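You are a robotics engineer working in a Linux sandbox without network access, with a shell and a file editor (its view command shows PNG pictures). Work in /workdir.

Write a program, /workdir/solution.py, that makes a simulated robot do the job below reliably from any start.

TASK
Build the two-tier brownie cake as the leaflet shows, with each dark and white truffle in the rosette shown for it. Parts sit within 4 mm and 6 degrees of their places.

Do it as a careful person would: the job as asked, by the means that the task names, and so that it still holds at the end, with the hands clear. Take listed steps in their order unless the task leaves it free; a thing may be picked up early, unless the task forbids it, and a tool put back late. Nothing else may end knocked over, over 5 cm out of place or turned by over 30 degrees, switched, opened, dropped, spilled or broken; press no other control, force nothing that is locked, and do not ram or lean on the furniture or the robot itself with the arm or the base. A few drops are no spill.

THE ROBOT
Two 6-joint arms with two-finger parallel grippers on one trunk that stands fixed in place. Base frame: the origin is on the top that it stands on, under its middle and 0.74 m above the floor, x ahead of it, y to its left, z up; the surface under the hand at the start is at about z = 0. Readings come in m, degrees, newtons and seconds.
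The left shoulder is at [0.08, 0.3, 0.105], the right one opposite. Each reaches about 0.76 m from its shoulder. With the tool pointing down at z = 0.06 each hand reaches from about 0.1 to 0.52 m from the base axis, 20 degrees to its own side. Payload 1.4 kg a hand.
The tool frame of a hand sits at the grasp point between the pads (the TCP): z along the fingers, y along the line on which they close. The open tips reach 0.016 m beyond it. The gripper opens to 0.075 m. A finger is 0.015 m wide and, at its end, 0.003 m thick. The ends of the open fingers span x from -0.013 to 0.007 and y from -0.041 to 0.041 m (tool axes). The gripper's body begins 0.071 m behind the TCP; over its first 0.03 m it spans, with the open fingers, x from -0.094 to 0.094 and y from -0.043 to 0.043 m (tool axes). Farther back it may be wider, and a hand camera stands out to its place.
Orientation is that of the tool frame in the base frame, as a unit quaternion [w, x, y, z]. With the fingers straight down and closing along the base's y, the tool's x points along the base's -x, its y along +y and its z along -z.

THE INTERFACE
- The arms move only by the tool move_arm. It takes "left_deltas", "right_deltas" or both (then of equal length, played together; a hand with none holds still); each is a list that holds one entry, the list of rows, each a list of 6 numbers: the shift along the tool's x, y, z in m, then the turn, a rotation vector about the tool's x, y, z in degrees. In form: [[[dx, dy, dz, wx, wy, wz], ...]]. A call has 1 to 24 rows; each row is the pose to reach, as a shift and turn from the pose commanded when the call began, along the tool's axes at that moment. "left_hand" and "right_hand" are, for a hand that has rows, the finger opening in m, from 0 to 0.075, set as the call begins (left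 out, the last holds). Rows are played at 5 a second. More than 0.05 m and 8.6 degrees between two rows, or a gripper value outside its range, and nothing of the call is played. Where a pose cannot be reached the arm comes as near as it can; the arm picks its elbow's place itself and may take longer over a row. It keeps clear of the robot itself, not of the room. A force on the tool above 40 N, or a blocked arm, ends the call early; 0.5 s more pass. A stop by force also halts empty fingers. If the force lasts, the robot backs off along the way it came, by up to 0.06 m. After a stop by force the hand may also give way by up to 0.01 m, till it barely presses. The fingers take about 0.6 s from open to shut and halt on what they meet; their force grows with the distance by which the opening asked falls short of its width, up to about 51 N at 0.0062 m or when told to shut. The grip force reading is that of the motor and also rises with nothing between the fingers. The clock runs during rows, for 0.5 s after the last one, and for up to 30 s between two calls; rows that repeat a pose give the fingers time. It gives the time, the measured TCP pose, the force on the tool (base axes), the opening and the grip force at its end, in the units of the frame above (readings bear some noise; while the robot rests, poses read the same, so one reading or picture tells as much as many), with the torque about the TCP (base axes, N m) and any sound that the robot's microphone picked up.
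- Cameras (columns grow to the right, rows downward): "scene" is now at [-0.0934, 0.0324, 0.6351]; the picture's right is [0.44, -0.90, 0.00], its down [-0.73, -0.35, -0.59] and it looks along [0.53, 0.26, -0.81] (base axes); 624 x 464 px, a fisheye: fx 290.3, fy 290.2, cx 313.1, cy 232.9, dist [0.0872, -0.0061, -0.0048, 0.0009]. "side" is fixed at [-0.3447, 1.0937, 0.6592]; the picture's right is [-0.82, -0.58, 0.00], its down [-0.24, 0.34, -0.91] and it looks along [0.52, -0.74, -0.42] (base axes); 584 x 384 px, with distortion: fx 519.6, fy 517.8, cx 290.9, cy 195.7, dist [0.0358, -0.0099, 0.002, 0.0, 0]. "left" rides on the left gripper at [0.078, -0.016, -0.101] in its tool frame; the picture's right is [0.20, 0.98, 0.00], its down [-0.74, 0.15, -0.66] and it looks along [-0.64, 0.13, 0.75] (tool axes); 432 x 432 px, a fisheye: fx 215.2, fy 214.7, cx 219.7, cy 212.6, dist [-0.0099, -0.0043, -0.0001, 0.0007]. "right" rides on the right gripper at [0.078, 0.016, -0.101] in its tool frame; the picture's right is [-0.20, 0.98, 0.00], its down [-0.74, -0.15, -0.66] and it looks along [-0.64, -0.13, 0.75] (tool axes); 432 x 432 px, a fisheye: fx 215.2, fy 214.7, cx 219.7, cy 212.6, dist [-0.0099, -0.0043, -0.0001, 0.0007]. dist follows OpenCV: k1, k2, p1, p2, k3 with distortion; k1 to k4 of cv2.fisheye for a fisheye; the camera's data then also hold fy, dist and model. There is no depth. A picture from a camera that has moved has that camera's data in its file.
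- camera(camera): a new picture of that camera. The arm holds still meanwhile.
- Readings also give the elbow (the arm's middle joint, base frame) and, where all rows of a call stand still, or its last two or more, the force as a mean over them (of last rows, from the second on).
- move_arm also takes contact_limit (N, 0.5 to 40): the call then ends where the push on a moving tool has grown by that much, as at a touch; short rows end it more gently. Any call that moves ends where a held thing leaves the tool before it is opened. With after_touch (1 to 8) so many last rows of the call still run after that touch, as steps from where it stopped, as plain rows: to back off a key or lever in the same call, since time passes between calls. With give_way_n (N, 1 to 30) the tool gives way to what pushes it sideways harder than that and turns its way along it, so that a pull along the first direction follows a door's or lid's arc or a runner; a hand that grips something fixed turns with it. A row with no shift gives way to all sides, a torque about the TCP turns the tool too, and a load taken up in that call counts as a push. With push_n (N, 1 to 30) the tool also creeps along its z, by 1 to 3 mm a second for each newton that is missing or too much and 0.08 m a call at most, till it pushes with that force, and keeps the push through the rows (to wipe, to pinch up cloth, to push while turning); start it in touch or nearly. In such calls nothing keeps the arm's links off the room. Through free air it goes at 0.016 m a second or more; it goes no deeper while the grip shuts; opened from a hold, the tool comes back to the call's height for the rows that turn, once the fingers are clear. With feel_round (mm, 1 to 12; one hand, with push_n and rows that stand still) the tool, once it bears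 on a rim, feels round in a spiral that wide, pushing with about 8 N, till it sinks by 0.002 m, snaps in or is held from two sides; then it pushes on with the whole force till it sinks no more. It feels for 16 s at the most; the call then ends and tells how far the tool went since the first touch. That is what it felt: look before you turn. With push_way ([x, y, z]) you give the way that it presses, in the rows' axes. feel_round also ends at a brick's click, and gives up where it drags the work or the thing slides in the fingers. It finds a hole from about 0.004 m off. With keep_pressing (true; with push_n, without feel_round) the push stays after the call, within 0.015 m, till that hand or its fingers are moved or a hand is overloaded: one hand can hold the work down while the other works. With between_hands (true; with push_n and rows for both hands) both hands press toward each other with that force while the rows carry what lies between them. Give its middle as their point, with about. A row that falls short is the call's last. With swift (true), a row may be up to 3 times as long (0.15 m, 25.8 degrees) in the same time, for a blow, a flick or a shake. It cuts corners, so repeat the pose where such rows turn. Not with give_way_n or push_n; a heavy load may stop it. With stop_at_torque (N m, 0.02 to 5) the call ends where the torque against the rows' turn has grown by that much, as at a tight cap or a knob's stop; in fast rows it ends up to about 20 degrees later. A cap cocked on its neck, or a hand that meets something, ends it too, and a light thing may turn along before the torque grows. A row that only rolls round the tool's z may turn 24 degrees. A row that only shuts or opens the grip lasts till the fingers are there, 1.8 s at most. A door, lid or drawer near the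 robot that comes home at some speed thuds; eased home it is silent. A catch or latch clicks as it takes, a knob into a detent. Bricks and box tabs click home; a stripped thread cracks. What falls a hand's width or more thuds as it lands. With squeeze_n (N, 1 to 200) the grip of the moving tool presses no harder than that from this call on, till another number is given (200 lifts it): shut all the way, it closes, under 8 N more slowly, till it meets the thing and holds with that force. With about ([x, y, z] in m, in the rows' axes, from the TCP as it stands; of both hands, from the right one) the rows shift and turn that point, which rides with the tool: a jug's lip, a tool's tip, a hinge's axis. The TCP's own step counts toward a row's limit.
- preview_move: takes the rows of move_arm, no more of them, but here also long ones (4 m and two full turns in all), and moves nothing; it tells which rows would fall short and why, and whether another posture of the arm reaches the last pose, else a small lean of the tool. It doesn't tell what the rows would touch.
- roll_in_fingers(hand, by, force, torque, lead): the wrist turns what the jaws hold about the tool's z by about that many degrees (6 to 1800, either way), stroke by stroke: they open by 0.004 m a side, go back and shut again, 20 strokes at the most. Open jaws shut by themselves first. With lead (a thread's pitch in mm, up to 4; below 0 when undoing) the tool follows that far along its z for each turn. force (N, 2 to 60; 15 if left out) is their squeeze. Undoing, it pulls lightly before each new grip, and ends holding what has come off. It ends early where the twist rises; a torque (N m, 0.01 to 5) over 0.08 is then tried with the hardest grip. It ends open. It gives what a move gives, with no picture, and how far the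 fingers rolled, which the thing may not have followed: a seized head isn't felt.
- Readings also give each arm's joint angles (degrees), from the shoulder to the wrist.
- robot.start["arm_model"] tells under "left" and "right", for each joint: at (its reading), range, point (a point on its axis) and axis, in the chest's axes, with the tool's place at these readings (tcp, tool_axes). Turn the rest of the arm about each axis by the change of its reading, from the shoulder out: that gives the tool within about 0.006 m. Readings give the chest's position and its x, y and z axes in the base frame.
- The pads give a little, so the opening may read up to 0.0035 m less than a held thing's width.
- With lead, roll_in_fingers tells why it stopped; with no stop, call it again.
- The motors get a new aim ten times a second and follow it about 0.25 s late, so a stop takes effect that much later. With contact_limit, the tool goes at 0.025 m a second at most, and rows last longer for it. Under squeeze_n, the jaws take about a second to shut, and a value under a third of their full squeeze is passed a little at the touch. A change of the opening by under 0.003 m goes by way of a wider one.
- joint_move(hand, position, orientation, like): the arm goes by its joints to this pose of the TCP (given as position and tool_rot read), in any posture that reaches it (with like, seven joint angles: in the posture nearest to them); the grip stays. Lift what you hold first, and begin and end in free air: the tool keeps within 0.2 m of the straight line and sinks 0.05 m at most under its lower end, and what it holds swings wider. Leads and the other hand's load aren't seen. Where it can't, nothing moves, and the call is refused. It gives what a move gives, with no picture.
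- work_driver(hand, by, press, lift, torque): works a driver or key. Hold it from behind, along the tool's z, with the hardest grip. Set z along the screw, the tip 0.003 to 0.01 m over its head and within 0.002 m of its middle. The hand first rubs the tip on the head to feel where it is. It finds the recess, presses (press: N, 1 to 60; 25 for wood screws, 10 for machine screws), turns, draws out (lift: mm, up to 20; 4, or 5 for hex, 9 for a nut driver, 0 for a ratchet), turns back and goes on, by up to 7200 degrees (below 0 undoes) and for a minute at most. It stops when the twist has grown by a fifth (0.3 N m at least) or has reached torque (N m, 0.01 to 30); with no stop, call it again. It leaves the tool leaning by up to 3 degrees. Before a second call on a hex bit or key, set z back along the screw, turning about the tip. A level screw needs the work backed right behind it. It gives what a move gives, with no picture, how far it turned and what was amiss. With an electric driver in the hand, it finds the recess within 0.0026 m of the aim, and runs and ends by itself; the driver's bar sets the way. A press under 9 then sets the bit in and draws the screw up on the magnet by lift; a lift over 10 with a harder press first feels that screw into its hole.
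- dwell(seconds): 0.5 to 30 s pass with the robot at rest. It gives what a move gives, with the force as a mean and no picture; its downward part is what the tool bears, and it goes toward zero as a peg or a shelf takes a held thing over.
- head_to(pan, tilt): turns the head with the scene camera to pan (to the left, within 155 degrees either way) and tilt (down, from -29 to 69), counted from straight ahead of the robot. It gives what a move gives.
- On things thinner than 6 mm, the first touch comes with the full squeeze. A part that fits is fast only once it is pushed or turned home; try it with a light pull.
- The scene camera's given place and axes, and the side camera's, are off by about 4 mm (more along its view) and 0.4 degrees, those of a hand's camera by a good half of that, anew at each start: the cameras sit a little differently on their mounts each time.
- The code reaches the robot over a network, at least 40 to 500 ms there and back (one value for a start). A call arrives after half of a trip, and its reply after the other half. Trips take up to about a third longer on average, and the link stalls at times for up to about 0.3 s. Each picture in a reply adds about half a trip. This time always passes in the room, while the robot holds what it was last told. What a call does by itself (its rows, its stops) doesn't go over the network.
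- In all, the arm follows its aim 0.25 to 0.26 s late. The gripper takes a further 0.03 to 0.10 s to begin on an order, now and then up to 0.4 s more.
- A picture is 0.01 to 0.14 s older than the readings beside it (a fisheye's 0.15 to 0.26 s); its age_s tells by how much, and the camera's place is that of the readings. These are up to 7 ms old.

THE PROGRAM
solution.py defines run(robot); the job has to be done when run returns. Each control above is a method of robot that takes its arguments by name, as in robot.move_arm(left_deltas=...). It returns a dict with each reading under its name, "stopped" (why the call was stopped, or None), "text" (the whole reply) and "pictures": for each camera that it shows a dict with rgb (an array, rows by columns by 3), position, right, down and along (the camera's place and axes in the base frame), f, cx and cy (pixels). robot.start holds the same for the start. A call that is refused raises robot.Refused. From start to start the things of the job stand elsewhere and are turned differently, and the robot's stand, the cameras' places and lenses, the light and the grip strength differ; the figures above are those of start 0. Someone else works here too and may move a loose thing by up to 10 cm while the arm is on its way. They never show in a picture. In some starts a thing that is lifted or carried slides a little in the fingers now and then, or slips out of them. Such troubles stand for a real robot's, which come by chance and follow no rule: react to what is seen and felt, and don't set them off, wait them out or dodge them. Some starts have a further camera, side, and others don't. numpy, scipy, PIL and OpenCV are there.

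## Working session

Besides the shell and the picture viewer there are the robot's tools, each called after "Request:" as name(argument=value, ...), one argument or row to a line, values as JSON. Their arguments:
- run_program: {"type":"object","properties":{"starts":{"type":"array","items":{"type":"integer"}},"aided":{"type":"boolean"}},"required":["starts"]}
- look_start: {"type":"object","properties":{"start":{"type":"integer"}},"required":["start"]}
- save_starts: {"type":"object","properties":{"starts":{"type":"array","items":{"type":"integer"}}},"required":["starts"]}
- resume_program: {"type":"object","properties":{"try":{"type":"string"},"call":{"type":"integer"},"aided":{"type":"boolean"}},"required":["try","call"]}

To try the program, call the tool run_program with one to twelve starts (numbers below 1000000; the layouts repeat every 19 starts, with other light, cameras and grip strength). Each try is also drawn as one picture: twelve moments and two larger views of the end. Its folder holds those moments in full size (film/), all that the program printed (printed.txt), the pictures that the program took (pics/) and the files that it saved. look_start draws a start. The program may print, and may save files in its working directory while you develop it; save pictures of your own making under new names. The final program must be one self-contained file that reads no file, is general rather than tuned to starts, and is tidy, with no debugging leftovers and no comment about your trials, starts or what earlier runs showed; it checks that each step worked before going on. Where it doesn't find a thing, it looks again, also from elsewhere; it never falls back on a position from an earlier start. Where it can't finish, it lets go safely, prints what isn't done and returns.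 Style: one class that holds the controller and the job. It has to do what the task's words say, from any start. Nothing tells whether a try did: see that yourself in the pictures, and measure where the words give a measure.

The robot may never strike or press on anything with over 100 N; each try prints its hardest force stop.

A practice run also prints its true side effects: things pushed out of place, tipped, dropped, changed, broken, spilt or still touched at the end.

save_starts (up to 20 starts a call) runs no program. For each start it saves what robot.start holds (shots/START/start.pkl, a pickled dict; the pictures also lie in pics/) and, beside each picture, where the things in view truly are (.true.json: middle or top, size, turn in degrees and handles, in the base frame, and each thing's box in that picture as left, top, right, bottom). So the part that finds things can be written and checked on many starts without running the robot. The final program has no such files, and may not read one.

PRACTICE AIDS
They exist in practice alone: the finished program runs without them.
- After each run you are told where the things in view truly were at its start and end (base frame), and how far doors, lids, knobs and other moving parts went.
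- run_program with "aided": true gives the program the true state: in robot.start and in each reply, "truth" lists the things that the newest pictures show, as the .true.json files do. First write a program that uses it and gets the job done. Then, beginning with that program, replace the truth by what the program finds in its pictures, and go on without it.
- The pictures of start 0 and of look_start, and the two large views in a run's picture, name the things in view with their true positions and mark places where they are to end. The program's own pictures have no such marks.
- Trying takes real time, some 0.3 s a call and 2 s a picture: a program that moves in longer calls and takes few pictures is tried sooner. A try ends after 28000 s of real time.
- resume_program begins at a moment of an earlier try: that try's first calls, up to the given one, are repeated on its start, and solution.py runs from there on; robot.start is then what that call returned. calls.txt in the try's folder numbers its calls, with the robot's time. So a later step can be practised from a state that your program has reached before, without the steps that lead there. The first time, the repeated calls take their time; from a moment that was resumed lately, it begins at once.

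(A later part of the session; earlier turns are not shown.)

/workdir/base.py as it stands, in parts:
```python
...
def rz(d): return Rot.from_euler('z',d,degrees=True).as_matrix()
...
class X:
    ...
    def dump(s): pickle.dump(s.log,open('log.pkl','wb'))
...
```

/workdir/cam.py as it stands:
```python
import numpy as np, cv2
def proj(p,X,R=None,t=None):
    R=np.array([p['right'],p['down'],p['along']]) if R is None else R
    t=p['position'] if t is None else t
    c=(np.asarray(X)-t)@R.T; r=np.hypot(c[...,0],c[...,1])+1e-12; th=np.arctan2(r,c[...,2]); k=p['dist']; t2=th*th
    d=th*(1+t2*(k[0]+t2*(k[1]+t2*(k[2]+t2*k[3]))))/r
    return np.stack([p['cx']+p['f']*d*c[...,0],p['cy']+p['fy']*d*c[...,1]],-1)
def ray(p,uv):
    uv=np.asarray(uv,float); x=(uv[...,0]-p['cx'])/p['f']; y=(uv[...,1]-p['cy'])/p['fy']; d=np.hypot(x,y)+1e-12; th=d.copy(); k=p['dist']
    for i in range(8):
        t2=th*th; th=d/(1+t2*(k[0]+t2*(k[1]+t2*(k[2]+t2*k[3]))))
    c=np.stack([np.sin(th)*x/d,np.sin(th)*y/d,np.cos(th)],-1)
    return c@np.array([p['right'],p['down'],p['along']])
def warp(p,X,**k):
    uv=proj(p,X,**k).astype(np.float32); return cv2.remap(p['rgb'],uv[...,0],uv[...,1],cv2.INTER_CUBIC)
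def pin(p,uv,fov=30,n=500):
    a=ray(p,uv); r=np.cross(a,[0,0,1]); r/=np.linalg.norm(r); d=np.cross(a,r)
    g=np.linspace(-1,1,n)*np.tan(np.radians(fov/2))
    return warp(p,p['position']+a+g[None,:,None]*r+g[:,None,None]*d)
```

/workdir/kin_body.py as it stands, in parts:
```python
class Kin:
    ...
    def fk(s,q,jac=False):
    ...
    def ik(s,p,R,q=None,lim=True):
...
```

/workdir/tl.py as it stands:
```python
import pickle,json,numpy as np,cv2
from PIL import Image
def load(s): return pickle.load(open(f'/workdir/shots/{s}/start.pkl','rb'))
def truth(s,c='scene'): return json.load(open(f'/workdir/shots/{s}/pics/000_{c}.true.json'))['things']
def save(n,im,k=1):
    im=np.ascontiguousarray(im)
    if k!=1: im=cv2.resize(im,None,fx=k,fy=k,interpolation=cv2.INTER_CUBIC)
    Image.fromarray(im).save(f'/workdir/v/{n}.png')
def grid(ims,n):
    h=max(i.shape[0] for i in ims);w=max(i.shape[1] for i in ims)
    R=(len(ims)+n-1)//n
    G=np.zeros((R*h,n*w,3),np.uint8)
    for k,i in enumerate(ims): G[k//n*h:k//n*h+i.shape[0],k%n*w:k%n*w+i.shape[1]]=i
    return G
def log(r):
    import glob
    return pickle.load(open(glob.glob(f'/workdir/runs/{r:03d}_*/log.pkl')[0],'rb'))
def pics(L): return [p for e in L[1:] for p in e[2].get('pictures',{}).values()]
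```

```bash
cd /workdir; cat >> tl.py <<'E'
def logs(r):
    import glob
    return {int(f.split('start')[1].split('/')[0]):pickle.load(open(f,'rb')) for f in sorted(glob.glob(f'/workdir/runs/{r:03d}_*/log.pkl'))}
np.set_printoptions(linewidth=200,suppress=True,precision=3)
E
python3 -c "
from tl import *; from kin import *
LL=logs(5)
for s,L in LL.items():
  prev={}
  for n,k,r,c in L:
    if 'qc' in k:
        h=k['h']; q=np.array(r[h+'_joint angles'])[[0,1,3,4,5,6]]
        if h in prev and s==3 and h=='left': print(k['tag'],h[0],'d',(k['qc']-prev[h]).round(0),'e',(q-k['qc']).round(1),r[h+'_force'])
        prev[h]=k['qc']
for s,L in LL.items():
  for h in ('left','right'):
    E=[];D=[];p=None
    for n,k,r,c in L:
      if k.get('h')==h:
        q=np.array(r[h+'_joint angles'])[[0,1,3,4,5,6]]
        if p is not None and k['tag']=='pose': E.append(q-k['qc']);D.append(k['qc']-p)
        p=k['qc']
    E=np.array(E);D=np.array(D); o=''
    for j in range(6):
        a=E[D[:,j]>4,j];b=E[D[:,j]<-4,j]; o+=f' | +{a.mean():5.2f}({a.std():.2f}) -{b.mean():5.2f}({b.std():.2f})'
    print(s,h[0],o)
"
```

```text
pose l d [  0.  -2.   0.  -1.  -3. -12.] e [-0.1  0.6 -0.6  0.3  0.5  0.4] [0.9, -2.2, 1.3]
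pose l d [-28. -14.  11.  -1. -13. -83.] e [ 0.4  1.  -0.7  0.3  0.9  0.8] [1.9, -2.2, 3.1]
pose l d [  2.  20. -15.   2.   0. -43.] e [-0.5 -0.6  0.4  0.   0.2  0.6] [-4.7, 4.1, -1.9]
pose l d [-13. -37.  43. -22. -17.   6.] e [ 0.6  0.8 -0.8  0.5  1.1 -0.3] [2.1, -2.6, 1.8]
pose l d [ 28.  14. -15.   9.  19.  49.] e [-0.3 -1.1  1.3 -0.8 -0.7 -0.5] [-2.0, 3.0, -3.2]
pose l d [-7.  1. -0.  5.  3. 45.] e [ 0.3 -0.7  0.8 -0.3 -0.5 -0.5] [-2.9, 2.2, -2.5]
pose l d [ 5.  1. -2. -2.  8. 12.] e [-0.4 -0.8  1.1  0.3 -0.9 -0.6] [-3.1, 4.1, -2.3]
pose l d [  -5.    4.   -3.    6.  -11. -102.] e [ 0.2 -0.7  1.  -0.5  0.6  0.5] [-2.5, 2.1, -2.8]
pose l d [  1.  15. -20.   4.   1. 131.] e [-0.3 -1.1  1.  -0.4 -0.5 -0.5] [-3.3, 4.5, -3.3]
pose l d [-10. -28.  35. -27.  -5. -95.] e [ 0.2  1.1 -0.9  0.6  0.6  0.6] [2.1, -3.4, 1.3]
pose l d [  8.  -3.   3.  18.   2. -14.] e [-0.5  1.3 -1.1 -0.3 -0.7  0.6] [2.8, -1.9, 1.4]
pose l d [ -8.  24. -35.  10.  -3. -30.] e [ 0.5 -1.1  1.2 -0.4  0.5  0.8] [-5.4, 2.1, -1.9]
pose l d [  6. -22.  25.  -9.   9.  79.] e [-0.4  0.8 -0.4  0.2 -0.7 -0.6] [2.1, -1.1, 2.9]
pose l d [ 13.  -0.   6. -10.   6.  11.] e [-0.2  1.  -0.7  0.6 -0.7 -0.5] [1.3, -2.3, 1.6]
pose l d [-23.  29. -29.  18. -10. -55.] e [ 0.  -0.7  0.5 -0.2  0.6  0.5] [-4.4, 1.5, -2.4]
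pose l d [ 19. -21.  17. -11.   3.  40.] e [-0.3  0.9 -0.9  0.8 -0.8 -0.6] [3.4, -3.4, 2.0]
pose l d [ -8.   3.   2.   3.  -5. -43.] e [ 0.2 -0.9 -0.7 -0.3  0.7  0.6] [-0.5, -0.6, 1.6]
pose l d [ 4. -5. -1. -1.  4. 37.] e [-0.4  0.9 -0.   0.4 -0.7 -0.6] [2.1, -0.7, 0.0]
pose l d [ -17.    9.   -1.    2.   -8. -104.] e [ 0.6 -0.8  0.9 -0.5  0.7  0.8] [-3.9, 1.3, -2.2]
pose l d [ 12.  16. -21.   6.   5.  43.] e [-0.2 -1.2  1.  -0.5 -0.6 -0.5] [-4.5, 5.0, -2.3]
pose l d [ 0. -6. 10. -2.  3. -9.] e [-0.4  1.1 -0.8  0.6 -0.6  0.6] [2.8, -2.0, 1.9]
pose l d [-6.  2. -9.  0. -8. -1.] e [ 0.4 -1.2  1.2 -0.5  0.5  0.5] [-4.7, 2.6, -2.9]
pose l d [  3. -13.  14.   4.   9.  -8.] e [-0.2  0.7 -0.1 -0.5 -0.8  0.7] [2.4, -1.7, 1.8]
pose l d [  2.   6. -14.  -9.  -4.  63.] e [-0.4 -1.1  1.3  0.3  0.7 -0.8] [-3.1, 3.1, -2.3]
play0 l d [4. 0. 0. 0. 0. 0.] e [-0.2 -0.9  1.   0.3  0.4 -0.3] [-2.0, 3.1, -1.7]
play0 l d [-4.  0.  0.  0.  0.  0.] e [ 0.2 -1.   1.2  0.3  0.4 -0.4] [-3.0, 2.0, -2.2]
play0 l d [-4.  0.  0.  0.  0.  0.] e [ 0.  -0.9  0.8  0.2  0.4 -0.5] [-3.7, 3.5, -3.2]
play0 l d [4. 0. 0. 0. 0. 0.] e [-0.3 -0.7  0.6  0.3  0.2 -0.4] [-4.4, 3.6, -3.8]
play1 l d [0. 4. 0. 0. 0. 0.] e [-0.3 -0.8  0.8  0.1  0.1 -0.4] [-1.5, 1.5, -0.9]
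play1 l d [ 0. -4.  0.  0.  0.  0.] e [-0.4  0.7  0.5  0.3  0.2 -0.4] [0.7, -0.4, -1.2]
play1 l d [ 0. -4.  0.  0.  0.  0.] e [-0.3  0.7  0.2  0.5  0.3 -0.4] [-0.3, 0.9, -1.4]
play1 l d [0. 4. 0. 0. 0. 0.] e [-0.3 -0.5  0.3  0.3  0.2 -0.4] [-2.4, 1.9, -1.6]
play2 l d [0. 0. 4. 0. 0. 0.] e [-0.2 -0.5 -1.   0.3  0.2 -0.4] [0.7, 0.0, 4.0]
play2 l d [ 0.  0. -4.  0.  0.  0.] e [-0.2 -0.3  0.4  0.3  0.2 -0.4] [-2.6, 3.2, -2.6]
play2 l d [ 0.  0. -4.  0.  0.  0.] e [-0.3 -0.2  0.4  0.3  0.3 -0.4] [-1.7, 3.1, -2.4]
play2 l d [0. 0. 4. 0. 0. 0.] e [-0.2 -0.2 -0.9  0.1  0.2 -0.4] [-0.6, -0.6, 1.0]
play3 l d [0. 0. 0. 8. 0. 0.] e [-0.3 -0.2 -0.9 -0.5 -0.  -0.5] [1.7, -0.5, 2.1]
play3 l d [ 0.  0.  0. -8.  0.  0.] e [-0.3 -0.2 -0.9  0.7  0.2 -0.4] [-0.7, 0.1, 0.9]
play3 l d [ 0.  0.  0. -8.  0.  0.] e [-0.2 -0.2 -0.9  1.3  0.4 -0.3] [-1.2, 0.1, -0.3]
play3 l d [0. 0. 0. 8. 0. 0.] e [-0.2 -0.2 -0.6 -0.6  0.2 -0.4] [1.5, -1.2, 1.3]
play4 l d [0. 0. 0. 0. 8. 0.] e [-0.2 -0.2 -0.6 -0.1 -0.8 -0.4] [-0.9, 1.0, -0.5]
play4 l d [ 0.  0.  0.  0. -8.  0.] e [-0.2 -0.2 -0.5 -0.3  0.6 -0.4] [1.4, -0.1, 2.4]
play4 l d [ 0.  0.  0.  0. -8.  0.] e [-0.2 -0.3 -0.4 -0.2  0.7 -0.4] [-1.0, 1.3, -0.6]
play4 l d [0. 0. 0. 0. 8. 0.] e [-0.2 -0.2 -0.5  0.  -0.6 -0.3] [1.1, 0.5, 0.9]
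play5 l d [0. 0. 0. 0. 0. 8.] e [-0.2 -0.2 -0.5  0.  -0.5 -0.6] [0.9, -0.3, 0.4]
play5 l d [ 0.  0.  0.  0.  0. -8.] e [-0.2 -0.2 -0.5  0.  -0.4  0.5] [0.7, -0.7, 0.9]
play5 l d [ 0.  0.  0.  0.  0. -8.] e [-0.2 -0.2 -0.5  0.  -0.4  0.5] [-0.3, 0.5, 0.3]
play5 l d [0. 0. 0. 0. 0. 8.] e [-0.2 -0.2 -0.5  0.  -0.4 -0.8] [-0.6, -0.1, -0.2]
 l d [-80. -16.  15.  -9.   0.   1.] e [ 0.4  0.9 -1.1  1.1 -0.2 -0.2] [2.7, 2.0, 2.7]
16 l  | +-0.44(0.11) - 0.42(0.10) | +-0.74(0.26) - 0.82(0.31) | +-0.75(0.18) - 0.95(0.33) | +-0.68(0.20) - 0.60(0.13) | +-0.78(0.16) - 0.73(0.08) | +-0.58(0.18) - 0.58(0.13)
16 r  | +-0.28(0.12) - 0.31(0.10) | +-0.95(0.17) - 0.93(0.31) | +-0.63(0.30) - 0.88(0.17) | +-0.53(0.16) - 0.74(0.20) | +-0.67(0.16) - 0.63(0.20) | +-0.62(0.16) - 0.58(0.12)
3 l  | +-0.34(0.09) - 0.33(0.18) | +-0.96(0.20) - 0.92(0.15) | +-0.68(0.27) - 0.98(0.33) | +-0.44(0.17) - 0.49(0.20) | +-0.73(0.11) - 0.70(0.16) | +-0.54(0.13) - 0.63(0.13)
3 r  | +-0.33(0.19) - 0.37(0.18) | +-1.14(0.21) - 1.06(0.20) | +-0.65(0.22) - 1.25(0.30) | +-0.61(0.21) - 0.61(0.21) | +-0.66(0.10) - 0.71(0.13) | +-0.68(0.12) - 0.70(0.06)
9 l  | +-0.28(0.10) - 0.21(0.09) | +-1.01(0.18) - 1.19(0.25) | +-0.85(0.20) - 0.90(0.23) | +-0.60(0.16) - 0.73(0.17) | +-0.57(0.13) - 0.55(0.09) | +-0.56(0.12) - 0.60(0.08)
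9 r  | +-0.38(0.15) - 0.49(0.11) | +-0.68(0.21) - 0.72(0.23) | +-0.67(0.16) - 0.86(0.20) | +-0.63(0.16) - 0.81(0.18) | +-0.57(0.11) - 0.64(0.09) | +-0.72(0.14) - 0.75(0.16)
```

```bash
cd /workdir; python3 -c "
from tl import *; from cam import *; from kin import *
LL=logs(5); ims=[]
def ortho(p,c,yaw,z,half=0.125,n=620):
    g=np.linspace(-half,half,n); X=np.stack([*np.meshgrid(g,-g),np.zeros((n,n))],-1)@rz(yaw).T+[c[0],c[1],z]; return warp(p,X)
for s,L in LL.items():
    t=L[0][2]['truth'][0]; P=pics(L)
    sc=[p for p in P if p['f']>250]; hs=[p for p in P if p['f']<250]
    b=max(hs,key=lambda p:-np.hypot(*(p['position'][:2]-t['centre'][:2])))
    ims+=[ortho(sc[0],t['centre'],t['yaw'],0.056),ortho(b,t['centre'],t['yaw'],0.056)]
save('a',grid(ims[::2]+ims[1::2],3))
"
```

```text
(no output)
```

View /workdir/v/a.png

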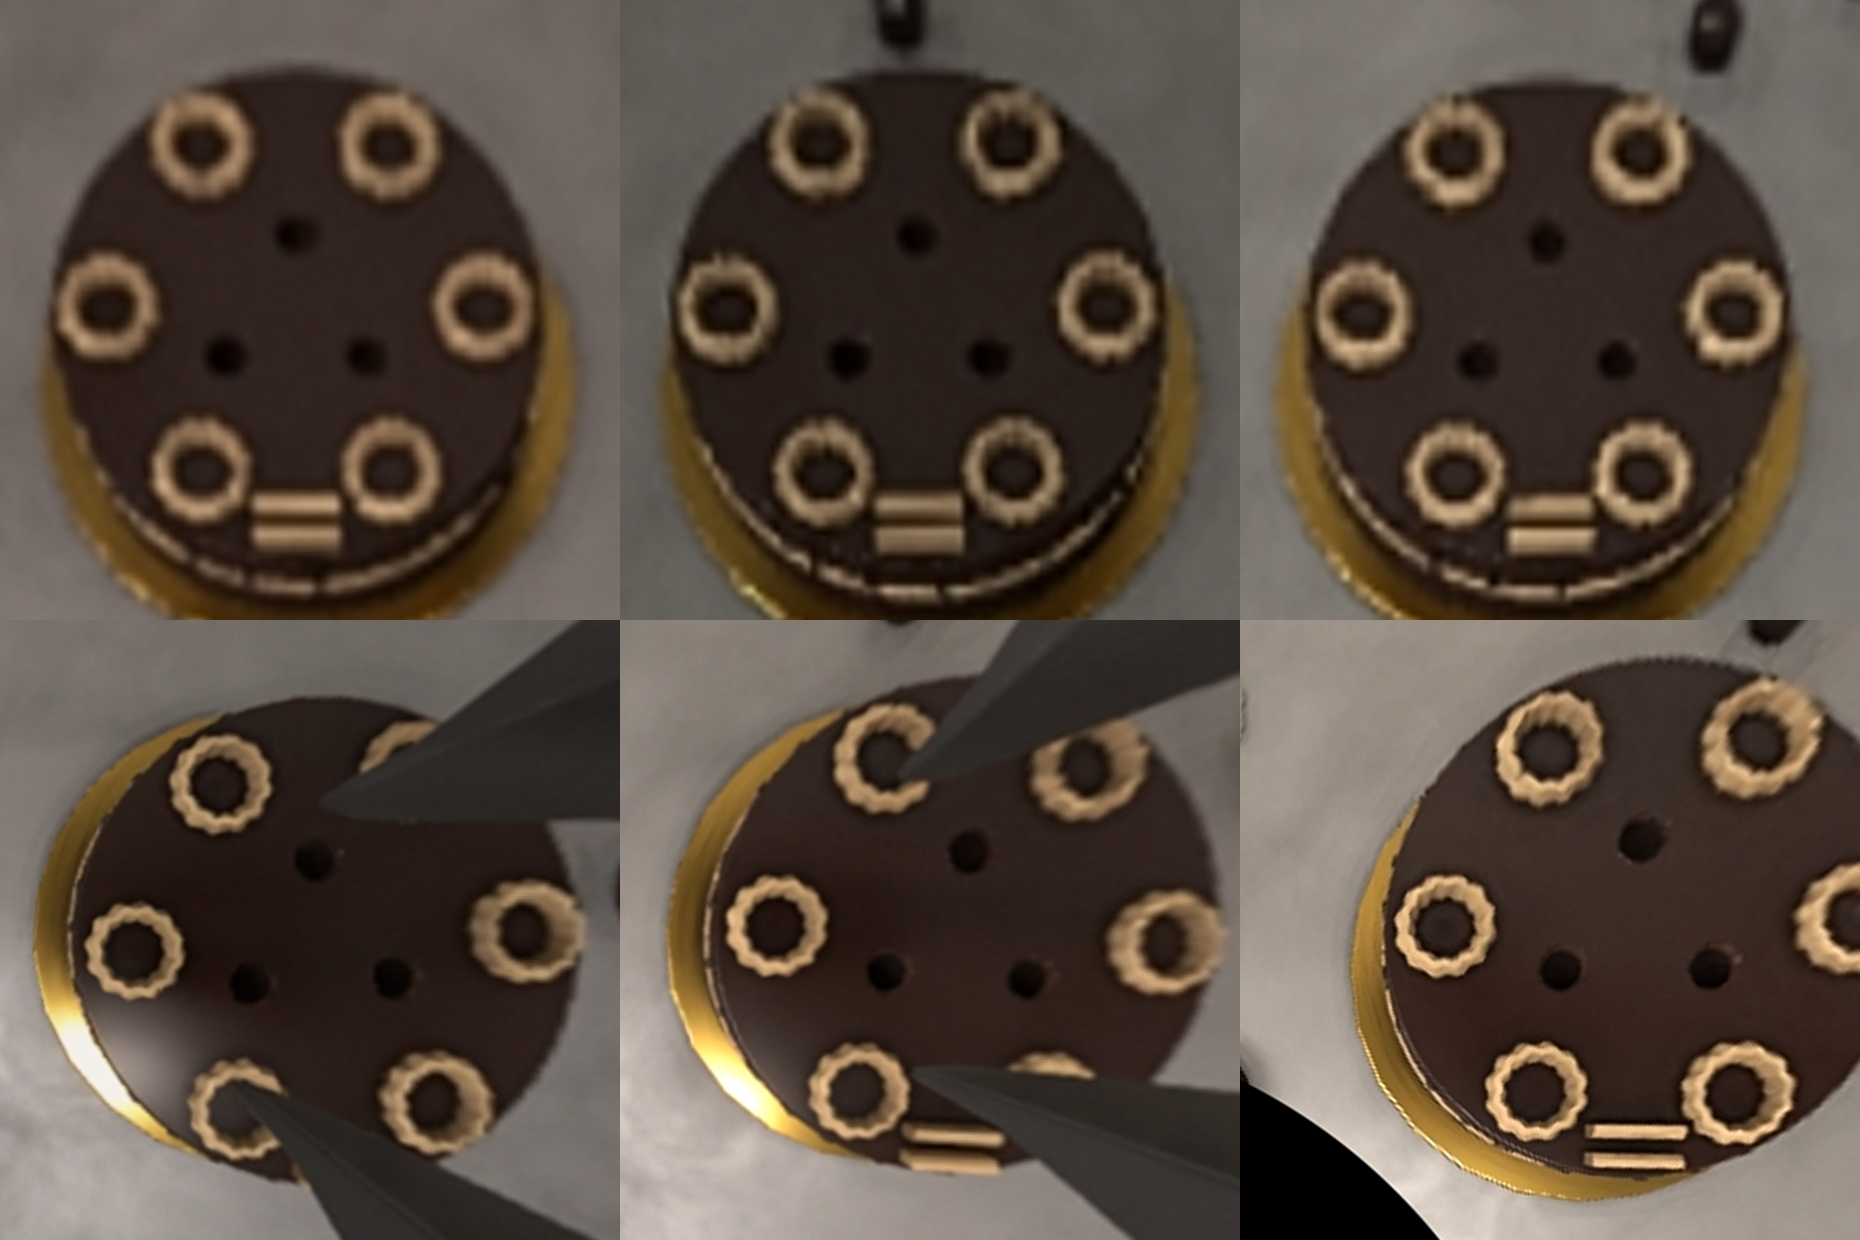

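```bash
cd /workdir; cat > vis0.py <<'E'
import numpy as np, cv2
from cam import *
def rod(v): return cv2.Rodrigues(np.asarray(v,float))[0]
def unit(v): return v/np.linalg.norm(v,axis=-1,keepdims=True)
G=dict(ros=.0758,rm=.0163,a=.0034,b=.004,zc=.057,hole=.033,hr=.0085,top=.053,R=.099,slot=.085,rail=.006,ra=.0025,rb=.0035,rz=.056)
def sweep(C,T,E,a,b,eye,side):
    m=unit(np.cross(T,C-eye)); m*=np.sign((m*E).sum(-1))[:,None]*side
    me=(m*E).sum(-1); mz=m[:,2]; k=np.sqrt((a*me)**2+(b*mz)**2)
    return C+E*(a*a*me/k)[:,None]+np.outer(b*b*mz/k,[0,0,1]),m
def circ(n,ph=0):
    f=(np.arange(n)+ph)*2*np.pi/n; E=np.c_[np.cos(f),np.sin(f),0*f]; return E,np.c_[-E[:,1],E[:,0],0*f]
def cake(eye,G=G):
    P=[];M=[];S=[];K=[]
    E,T=circ(24,.5)
    for i in range(6):
        c=circ(6)[0][i]*G['ros']+[0,0,G['zc']]
        for side in(1,-1):
            p,m=sweep(c+E*G['rm'],T,E,G['a'],G['b'],eye,side); P.append(p);M.append(m);S.append(np.full(len(p),-1));K.append(np.full(len(p),0 if side>0 else 1))
    E,T=circ(16)
    for i in range(3):
        c=circ(3,.75)[0][i]*G['hole']+[0,0,G['top']]
        p,m=sweep(c+E*G['hr'],T,E,1e-6,1e-6,eye,1); P.append(p);M.append(m);S.append(np.full(len(p),1));K.append(np.full(len(p),2))
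    E,T=circ(96,.5); p,m=sweep(E*G['R']+[0,0,G['top']-.001],T,E,.001,.001,eye,1); k=m[:,2]>0.05
    P.append(p[k]);M.append(m[k]);S.append(np.full(k.sum(),1));K.append(np.full(k.sum(),3))
    for y in(-1,1):
        C=np.c_[np.linspace(-.012,.012,6),np.full(6,-G['slot']+y*G['rail']),np.full(6,G['rz'])]
        p,m=sweep(C,np.tile([1.,0,0],(6,1)),np.tile([0,1.,0],(6,1)),G['ra'],G['rb'],eye,y); P.append(p);M.append(m);S.append(np.full(6,-1));K.append(np.full(6,4))
    return [np.concatenate(v) for v in(P,M,S,K)]
def samp(I,uv):
    uv=uv.astype(np.float32); return cv2.remap(I,uv[...,0],uv[...,1],cv2.INTER_CUBIC,borderValue=0)
def edges(I,u,n,S,L):
    s=np.arange(-L-1,L+1.01,.5); t=np.c_[-n[:,1],n[:,0]]
    pr=sum(samp(I,u[:,None]+s[None,:,None]*n[:,None]+k*t[:,None]) for k in(-1,0,1))/3
    g=(pr[:,2:]-pr[:,:-2])*S[:,None]; s=s[1:-1]
    sc=g*np.exp(-.5*(s/L)**2); sc[:,1:-1]*=(g[:,1:-1]>=g[:,2:])&(g[:,1:-1]>=g[:,:-2]); i=sc[:,1:-1].argmax(1)+1; r=np.arange(len(u))
    a,b,c=g[r,i-1],g[r,i],g[r,i+1]
    return s[i]+.25*(a-c)/np.minimum(a-2*b+c,-1e-9),b*(sc[r,i]>0)
def handmask(p,h):
    m=np.zeros((432,432),np.uint8)
    poly=np.array([(185,0),(185,68),(108,88),(76,130),(146,246),(164,246),(174,140),(280,135),(262,266),(276,266),(366,172),(335,90),(290,68),(290,0)],float)
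    poly=431-poly
    if h=='right': poly[:,0]=439-poly[:,0]
    cv2.fillPoly(m,[poly.astype(np.int32)],1); m=cv2.dilate(m,np.ones((7,7)))
    yy,xx=np.mgrid[:432,:432]; m|=cv2.dilate((p['rgb'].max(2)<6).astype(np.uint8)*(np.hypot(xx-219,yy-212)>200),np.ones((13,13))); m[:4]=m[-4:]=1;m[:,:4]=m[:,-4:]=1
    return m
def fitcake(p,h,Rc,tc,G=G,coarse=True):
    # Rc,tc: camera in cake frame (rows of Rc = camera axes)
    I=np.sqrt(p['rgb'][...,:2].astype(np.float32).mean(2)); I=cv2.GaussianBlur(I,(0,0),.7); mask=handmask(p,h)
    def get(Rc,tc):
        P,M,S,K=cake(tc,G); u=proj(p,P,Rc,tc); T=np.cross(M,unit(P-tc)); t=unit(proj(p,P+T*1e-4,Rc,tc)-u); n=np.c_[-t[:,1],t[:,0]]; n*=np.sign(((proj(p,P+M*1e-4,Rc,tc)-u)*n).sum(1))[:,None]
        return P,S,K,u,n
    if coarse:
        B=cv2.GaussianBlur(I,(0,0),2); gx=cv2.Sobel(B,-1,1,0)/8*(1-mask);gy=cv2.Sobel(B,-1,0,1)/8*(1-mask); best=(-1,)
        for roll in(-4,-2,0,2,4):
         for dz in (-.008,0,.008):
          R=rod(np.radians([0,0,roll]))@Rc; t=tc+[0,0,dz]; P,S,K,u,n=get(R,t); d=np.stack(np.meshgrid(*[np.arange(-34,35,2.)]*2),-1).reshape(-1,2)
          U=u[None]+d[:,None]; sc=np.clip((samp(gx,U)*n[:,0]+samp(gy,U)*n[:,1])*S,-.3,.5).sum(1)
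          if sc.max()>best[0]: best=(sc.max(),R,t,d[sc.argmax()],u.mean(0))
        _,R,tc,d,u=best; q=dict(p,right=[1,0,0],down=[0,1,0],along=[0,0,1]); Rc=rod(np.cross(ray(q,u),ray(q,u+d)))@R
    for L in(7,6,4,3,2.5,2.5):
        P,S,K,u,n=get(Rc,tc); ui=np.clip(u.round().astype(int),0,431); ok=mask[ui[:,1],ui[:,0]]==0
        d,g=edges(I,u,n,S,L); ok&=g>np.where(K==2,.12,.3)
        J=np.stack([((proj(p,P,Rc@rod(e[3:]).T,tc+e[:3])-u)*n).sum(1)/1e-5 for e in np.eye(6)*1e-5],1)
        x=np.zeros(6)
        for it in range(6):
            r=d-J@x; w=ok/(1+(r/(L/4))**2)**2*np.where(K==2,.3,1); H=J.T@(J*w[:,None])+np.diag([1e3]*3+[30]*3); x=np.linalg.solve(H,J.T@(w*d))
        Rc=Rc@rod(x[3:]).T; tc=tc+x[:3]
    return Rc,tc,dict(u=u,n=n,r=d-J@x,d=d,ok=ok,K=K,w=w,H=H,J=J,P=P)
E
cat > an1.py <<'E'
from tl import *; from vis0 import *; from kin import *
import vis0
def frames(LL):
    out=[]
    for s,L in LL.items():
        t=L[0][2]['truth'][0]; Rk=rz(t['yaw']); c=np.array([*t['centre'][:2],0]); st=None
        for n,k,r,cm in L[1:]:
            if 'qc' in k: st=(k,r)
            if n=='camera' and k['camera']!='scene':
                p=r['pictures'][k['camera']]; h=k['camera']
                out.append(dict(s=s,h=h,p=p,Rk=Rk,c=c,qc=st[0]['qc'],tag=st[0]['tag'],r=st[1],Rc=np.array([p['right'],p['down'],p['along']])@Rk,tc=Rk.T@(p['position']-c),K=Kin(L[0][2]['arm_model'][h],np.array([0,0,.105]))))
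    return out
if __name__=='__main__':
    F=frames(logs(5))
    for f in F: f['R1'],f['t1'],f['i']=fitcake(f['p'],f['h'],f['Rc'],f['tc'])
    G=dict(vis0.G); names=[k for k in G if k not in('ros','top')]
    for it in range(4):
        A=np.zeros((len(names),)*2);b=np.zeros(len(names))
        for f in F:
            i=f['i']
            if i['w'].sum()<90: continue
            P0=cake(f['t1'],G)[0]
            if len(P0)!=len(i['P']): continue
            u0=proj(f['p'],P0,f['R1'],f['t1']); Jg=[]
            for k in names:
                P=cake(f['t1'],dict(G,**{k:G[k]+1e-6}))[0]
                Jg.append(((proj(f['p'],P,f['R1'],f['t1'])-u0)*i['n']).sum(1)/1e-6 if len(P)==len(P0) else 0*u0[:,0])
            Jg=np.array(Jg).T; W=i['w'][:,None]; C=i['J'].T@(W*Jg); A+=Jg.T@(W*Jg)-C.T@np.linalg.solve(i['H'],C); b+=Jg.T@(i['w']*i['r'])
        x=np.linalg.solve(A+1e4*np.eye(len(b)),b)
        for k,v in zip(names,x): G[k]+=v
        print({k:round(float(v)*1e3,2) for k,v in G.items()})
        for f in F: f['R1'],f['t1'],f['i']=fitcake(f['p'],f['h'],f['R1'],f['t1'],G,False)
    for k in range(5): print(k,np.median(np.abs(np.concatenate([f['i']['r'][f['i']['ok']&(f['i']['K']==k)] for f in F]))))
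    print([int(f['i']['w'].sum()) for f in F])
    pickle.dump((G,F),open('F.pkl','wb'))
    ims=[]
    for f in F[::23][:8]:
        im=cv2.resize(f['p']['rgb'][:260],None,fx=2,fy=2,interpolation=cv2.INTER_CUBIC); i=f['i']
        for u,w in zip(i['u'],i['w']): cv2.circle(im,tuple(((u*2+.5)*8).astype(int)),8,(0,255,0) if w>.15 else (255,0,0),-1,cv2.LINE_AA,3)
        ims.append(im[::-1,::-1])
    save('a',grid(ims[:4],2))
E
time python3 an1.py
```

```text
{'ros': 75.8, 'rm': 15.94, 'a': 3.6, 'b': 4.06, 'zc': 57.0, 'hole': 32.89, 'hr': 7.95, 'top': 53.0, 'R': 98.9, 'slot': 85.91, 'rail': 6.63, 'ra': 1.93, 'rb': 5.74, 'rz': 58.27}
{'ros': 75.8, 'rm': 15.76, 'a': 3.71, 'b': 4.2, 'zc': 57.0, 'hole': 32.85, 'hr': 7.68, 'top': 53.0, 'R': 98.91, 'slot': 86.25, 'rail': 8.84, 'ra': -0.13, 'rb': 4.25, 'rz': 58.24}
{'ros': 75.8, 'rm': 15.67, 'a': 3.77, 'b': 4.33, 'zc': 56.96, 'hole': 32.83, 'hr': 7.56, 'top': 53.0, 'R': 98.94, 'slot': 86.33, 'rail': 8.52, 'ra': -0.19, 'rb': 4.53, 'rz': 58.2}
{'ros': 75.8, 'rm': 15.63, 'a': 3.79, 'b': 4.42, 'zc': 56.93, 'hole': 32.83, 'hr': 7.5, 'top': 53.0, 'R': 98.97, 'slot': 86.37, 'rail': 8.46, 'ra': -0.19, 'rb': 4.55, 'rz': 58.27}
0 0.2701231032609558
1 0.21635614461592492
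2 0.23915491291112725
3 0.19135427758540147
4 0.1011287760210749
[169, 164, 150, 171, 175, 183, 180, 180, 173, 156, 172, 175, 200, 163, 188, 151, 150, 128, 185, 188, 182, 204, 108, 151, 247, 243, 243, 239, 256, 247, 260, 250, 264, 263, 266, 259, 258, 173, 148, 113, 174, 102, 156, 168, 145, 160, 165, 167, 209, 205, 197, 108, 162, 163, 131, 192, 152, 138, 149, 187, 193, 257, 146, 154, 209, 179, 138, 179, 194, 203, 161, 197, 206, 115, 160, 194, 162, 178, 151, 143, 166, 153, 167, 123, 180, 159, 236, 237, 242, 233, 246, 243, 252, 253, 253, 250, 252, 247, 249, 116, 206, 174, 118, 161, 175, 191, 152, 134, 195, 167, 162, 172, 140, 146, 154, 203, 156, 180, 200, 191, 143, 151, 212, 258, 159, 159, 181, 172, 185, 137, 165, 187, 157, 192, 209, 145, 151, 157, 122, 178, 197, 195, 212, 111, 164, 157, 165, 204, 242, 236, 239, 228, 242, 231, 234, 221, 227, 237, 234, 235, 232, 117, 183, 190, 133, 150, 136, 156, 171, 167, 133, 95, 160, 122, 130, 192, 160, 159, 138, 78, 116, 163, 119, 156, 128, 246]
real	1m13.065s
user	1m22.616s
sys	0m2.651s
```

View /workdir/v/a.png

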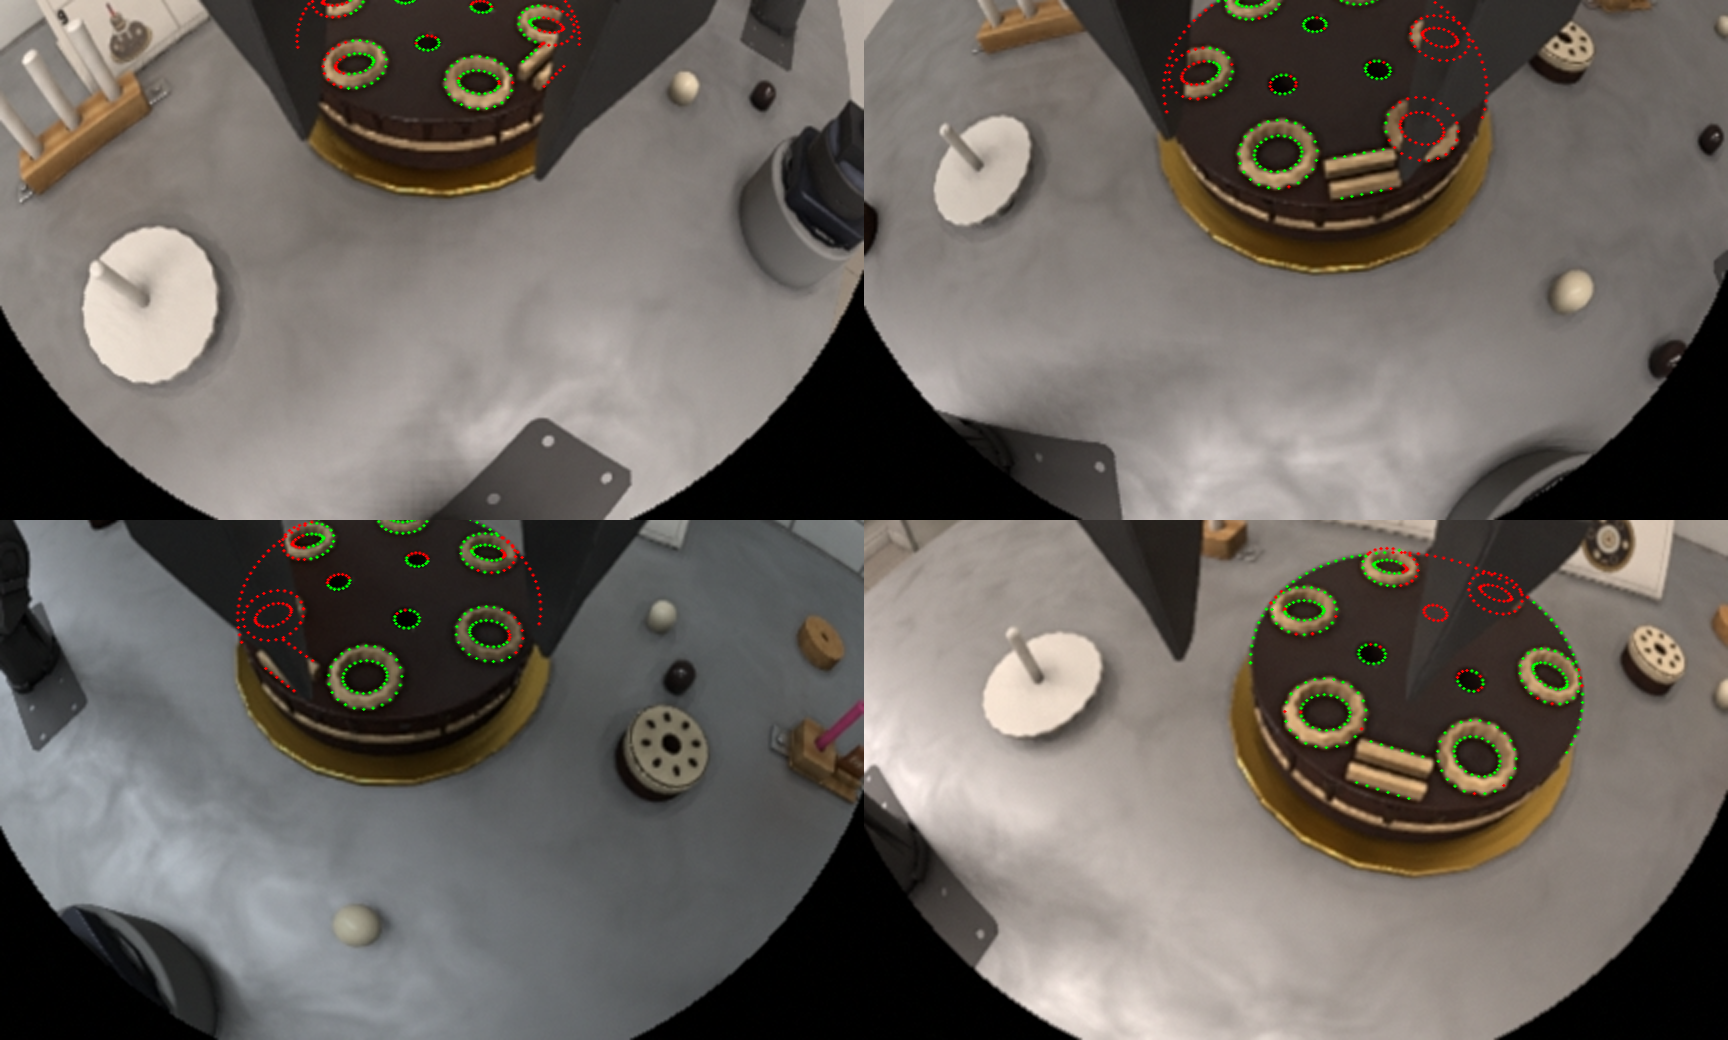

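```bash
cd /workdir; cat > an2.py <<'E'
from tl import *; from vis0 import *; from kin import *
G,F=pickle.load(open('F.pkl','rb'))
def ortho(R):
    U,_,V=np.linalg.svd(R); return U@V
def prep(F):
  for f in F:
    K=f['K']; h=f['h']; q=np.array(f['r'][h+'_joint angles'])[K.k]; f['q']=q; p,R=K.fk(q); P=f['p']
    f['Rr']=ortho(np.array([P['right'],P['down'],P['along']])); f['mt']=R.T@(P['position']-p); f['mR']=f['Rr']@R
  for key in {(f['s'],f['h']) for f in F}:
    g=[f for f in F if (f['s'],f['h'])==key]; mt=np.mean([f['mt'] for f in g],0); mR=ortho(np.mean([f['mR'] for f in g],0))
    for f in g:
        f['mt']=mt;f['mR']=mR; K=f['K']
        R=f['Rr'].T@mR; f['q2']=K.ik(f['p']['position']-R@mt,R,f['q'],False)[0]
        R=ortho(f['R1']@f['Rk'].T).T@mR; f['pt']=f['Rk']@f['t1']+f['c']-R@mt; f['Rt']=R
        f['qt']=K.ik(f['pt'],R,f['q'],False)[0]
if __name__=='__main__':
  prep(F)
  for key in sorted({(f['s'],f['h']) for f in F}):
    g=[f for f in F if (f['s'],f['h'])==key]; D=np.array([f['qt']-f['q2'] for f in g]); print(key,g[0]['mt'],D.mean(0),D.std(0),np.abs([f['q2']-f['q'] for f in g]).max())
  for f in F:
    if (f['s'],f['h'])==(3,'left'): print(f['tag'],f['q'].round(0),(f['q']-f['qc']).round(1),(f['qt']-f['q2']).round(2),((f['pt']-f['K'].fk(f['q2'])[0])*1e3).round(1),int(f['i']['w'].sum()))
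E
python3 an2.py
```

```text
(3, 'left') [ 0.078 -0.017 -0.1  ] [-3.008  3.635 -3.866  4.922 -1.789 -0.561] [0.554 0.693 1.286 0.733 0.268 0.613] 0.23535473923743666
(3, 'right') [ 0.078  0.017 -0.101] [-2.533  3.543 -3.719  4.076 -0.905 -2.743] [0.918 0.485 1.009 0.869 0.5   0.916] 0.28778601403314497
(9, 'left') [ 0.078 -0.017 -0.1  ] [-3.057  3.948 -5.885  7.916 -0.061 -1.976] [0.656 1.281 2.572 1.532 0.445 0.604] 0.3173448397268501
(9, 'right') [ 0.078  0.017 -0.101] [-0.905 -0.375  0.343  0.403 -0.892  1.574] [0.3   0.319 0.588 0.518 0.318 0.35 ] 0.3323780317876839
(16, 'left') [ 0.078 -0.016 -0.1  ] [ 0.29   2.196 -2.124  2.044  2.468 -3.116] [0.555 0.327 0.657 0.615 0.183 0.568] 0.20728084132485947
(16, 'right') [ 0.078  0.017 -0.101] [ 1.062  0.807 -0.439 -0.995  0.82  -3.281] [0.405 0.467 0.457 0.317 0.247 0.396] 0.17991708296000297
pose [ 62.  19.  76.  82. 104.  85.] [-0.1 -1.  -0.6 -0.4 -0.8 -0.6] [-3.29  1.57 -0.85  3.66 -1.59 -0.98] [ 8.1 18.2 -5.4] 146
pose [ 62.  19.  76.  82. 102.  74.] [-0.1  0.6 -0.6  0.3  0.5  0.4] [-3.35  1.92 -1.28  4.11 -1.44 -0.58] [ 8.7 18.1 -4.8] 154
pose [34.  6. 86. 81. 90. -9.] [ 0.4  1.  -0.7  0.3  0.9  0.8] [-2.62  3.84 -3.93  4.68 -1.63 -0.24] [ 2.7  7.9 -0.1] 209
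pose [ 36.  24.  72.  83.  89. -52.] [-0.5 -0.6  0.4  0.   0.2  0.6] [-2.49  4.61 -6.16  5.88 -1.47  0.38] [ 4.8  9.9 -0.9] 179
pose [ 25. -12. 114.  62.  73. -48.] [ 0.6  0.8 -0.8  0.5  1.1 -0.3] [-2.69  4.22 -3.37  4.4  -1.98 -0.69] [ 1.   6.6 -2.3] 138
pose [ 52.   0. 101.  70.  90.   1.] [-0.3 -1.1  1.3 -0.8 -0.7 -0.5] [-4.01  2.95 -2.4   4.4  -1.97 -1.62] [ 6.  14.5 -1.3] 179
pose [ 45.   1. 100.  75.  93.  46.] [ 0.3 -0.7  0.8 -0.3 -0.5 -0.5] [-3.31  2.89 -2.65  4.32 -1.6  -1.15] [ 3.7 11.5  1.1] 194
pose [ 49.   2.  98.  73. 100.  58.] [-0.4 -0.8  1.1  0.3 -0.9 -0.6] [-3.69  2.56 -2.29  4.32 -1.99 -1.28] [ 3.8 14.5 -0.9] 203
pose [ 44.   6.  95.  79.  91. -43.] [ 0.2 -0.7  1.  -0.5  0.6  0.5] [-2.98  3.62 -3.52  4.22 -1.38 -0.38] [ 4.7  9.4 -0.3] 161
pose [45. 21. 75. 83. 91. 87.] [-0.3 -1.1  1.  -0.4 -0.5 -0.5] [-2.92  3.25 -3.92  5.47 -1.54 -0.32] [ 6.1 13.3 -0.7] 197
pose [ 35.  -5. 108.  57.  88.  -8.] [ 0.2  1.1 -0.9  0.6  0.6  0.6] [-3.03  3.62 -3.01  4.28 -2.18 -0.77] [ 2.1  9.9 -4. ] 206
pose [ 42.  -8. 111.  74.  88. -22.] [-0.5  1.3 -1.1 -0.3 -0.7  0.6] [-4.36  3.87 -2.8   3.52 -1.94 -1.62] [ 5.8  9.7 -0.1] 115
pose [ 35.  14.  79.  84.  86. -51.] [ 0.5 -1.1  1.2 -0.4  0.5  0.8] [-2.12  4.29 -5.18  5.29 -1.39  0.39] [ 2.9  7.  -0.4] 160
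pose [ 40.  -7. 102.  76.  94.  26.] [-0.4  0.8 -0.4  0.2 -0.7 -0.6] [-3.67  3.16 -2.56  4.02 -2.   -1.28] [ 2.6 10.9 -0.2] 194
pose [ 54.  -7. 108.  66. 100.  38.] [-0.2  1.  -0.7  0.6 -0.7 -0.5] [-4.27  2.32 -1.54  3.71 -2.39 -1.87] [ 4.5 15.5 -3.1] 162
pose [ 31.  21.  80.  83.  92. -17.] [ 0.  -0.7  0.5 -0.2  0.6  0.5] [-2.24  4.56 -6.15  5.78 -1.19  0.61] [4.8 6.7 3.2] 178
pose [49.  2. 95. 73. 94. 22.] [-0.3  0.9 -0.9  0.8 -0.8 -0.6] [-3.87  2.96 -2.43  4.35 -2.13 -1.61] [ 5.4 14.2 -2. ] 151
pose [ 42.   3.  98.  75.  90. -20.] [ 0.2 -0.9 -0.7 -0.3  0.7  0.6] [-3.08  3.57 -3.32  4.07 -1.46 -0.63] [ 4.8  9.4 -0.4] 143
pose [45. -0. 97. 75. 92. 15.] [-0.4  0.9 -0.   0.4 -0.7 -0.6] [-3.85  3.06 -2.44  4.07 -2.05 -1.52] [ 4.7 12.7 -1.2] 166
pose [ 30.   7.  96.  76.  85. -88.] [ 0.6 -0.8  0.9 -0.5  0.7  0.8] [-2.01  4.13 -4.47  4.6  -1.59  0.59] [ 2.2  5.6 -1.6] 153
pose [ 41.  22.  75.  82.  90. -46.] [-0.2 -1.2  1.  -0.5 -0.6 -0.5] [-2.83  4.43 -5.72  5.81 -1.69 -0.29] [ 6.  10.8 -0.7] 167
pose [ 41.  19.  84.  80.  93. -54.] [-0.4  1.1 -0.8  0.6 -0.6  0.6] [-2.89  4.18 -4.8   5.07 -1.68  0.07] [ 5.2 10.2 -1.6] 123
pose [ 36.  19.  77.  80.  86. -54.] [ 0.4 -1.2  1.2 -0.5  0.5  0.5] [-2.15  4.44 -5.74  5.88 -1.34  0.31] [ 3.3  8.6 -0.8] 180
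pose [ 39.   8.  90.  84.  94. -62.] [-0.2  0.7 -0.1 -0.5 -0.8  0.7] [-2.92  4.07 -4.13  4.23 -1.71 -0.01] [ 4.7  8.2 -1.8] 159
pose [40. 13. 77. 76. 91. -1.] [-0.4 -1.1  1.3  0.3  0.7 -0.8] [-2.92  3.81 -4.39  5.44 -1.84 -0.66] [ 4.4 12.4 -2.6] 236
play0 [41. 13. 77. 76. 90. -1.] [ 0.2 -1.   1.2  0.3  0.4 -0.4] [-2.6   3.84 -4.44  5.57 -1.85 -0.45] [ 3.  11.  -2.5] 237
play0 [40. 13. 76. 76. 90. -1.] [-0.3 -0.7  0.6  0.3  0.2 -0.4] [-2.75  3.88 -4.51  5.58 -1.8  -0.41] [ 3.8 11.7 -2.7] 242
play1 [40. 14. 76. 76. 90. -1.] [-0.4  0.7  0.5  0.3  0.2 -0.4] [-2.67  3.94 -4.48  5.55 -1.84 -0.41] [ 3.4 11.3 -3. ] 233
play1 [40. 13. 76. 76. 90. -1.] [-0.3 -0.5  0.3  0.3  0.2 -0.4] [-2.88  3.84 -4.44  5.52 -1.94 -0.51] [ 4.  12.1 -2.8] 246
play2 [40. 14. 76. 76. 90. -1.] [-0.2 -0.3  0.4  0.3  0.2 -0.4] [-2.89  3.94 -4.59  5.61 -1.9  -0.5 ] [ 4.3 12.1 -2.6] 243
play2 [40. 14. 75. 76. 90. -1.] [-0.2 -0.2 -0.9  0.1  0.2 -0.4] [-2.83  3.87 -4.53  5.58 -1.86 -0.48] [ 4.2 12.2 -3. ] 252
play3 [40. 14. 75. 76. 90. -1.] [-0.3 -0.2 -0.9  0.7  0.2 -0.4] [-2.82  3.91 -4.57  5.62 -1.9  -0.48] [ 4.  12.  -2.9] 253
play3 [40. 14. 75. 75. 90. -1.] [-0.2 -0.2 -0.6 -0.6  0.2 -0.4] [-2.94  3.84 -4.39  5.31 -2.01 -0.54] [ 5.  12.1 -3.6] 253
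play4 [40. 14. 75. 75. 90. -1.] [-0.2 -0.2 -0.5 -0.3  0.6 -0.4] [-2.81  3.86 -4.46  5.51 -1.77 -0.47] [ 4.3 12.3 -3.3] 250
play4 [40. 14. 75. 76. 89. -1.] [-0.2 -0.2 -0.5  0.  -0.6 -0.3] [-2.85  3.89 -4.48  5.56 -2.13 -0.5 ] [ 3.8 11.6 -3.2] 252
play5 [40. 14. 75. 76. 90.  0.] [-0.2 -0.2 -0.5  0.  -0.4  0.5] [-2.9   3.91 -4.55  5.57 -2.07 -0.35] [ 4.2 11.8 -3. ] 247
play5 [40. 14. 75. 76. 90. -1.] [-0.2 -0.2 -0.5  0.  -0.4 -0.8] [-2.78  3.88 -4.52  5.54 -1.94 -0.52] [ 4.  11.6 -3. ] 249
```

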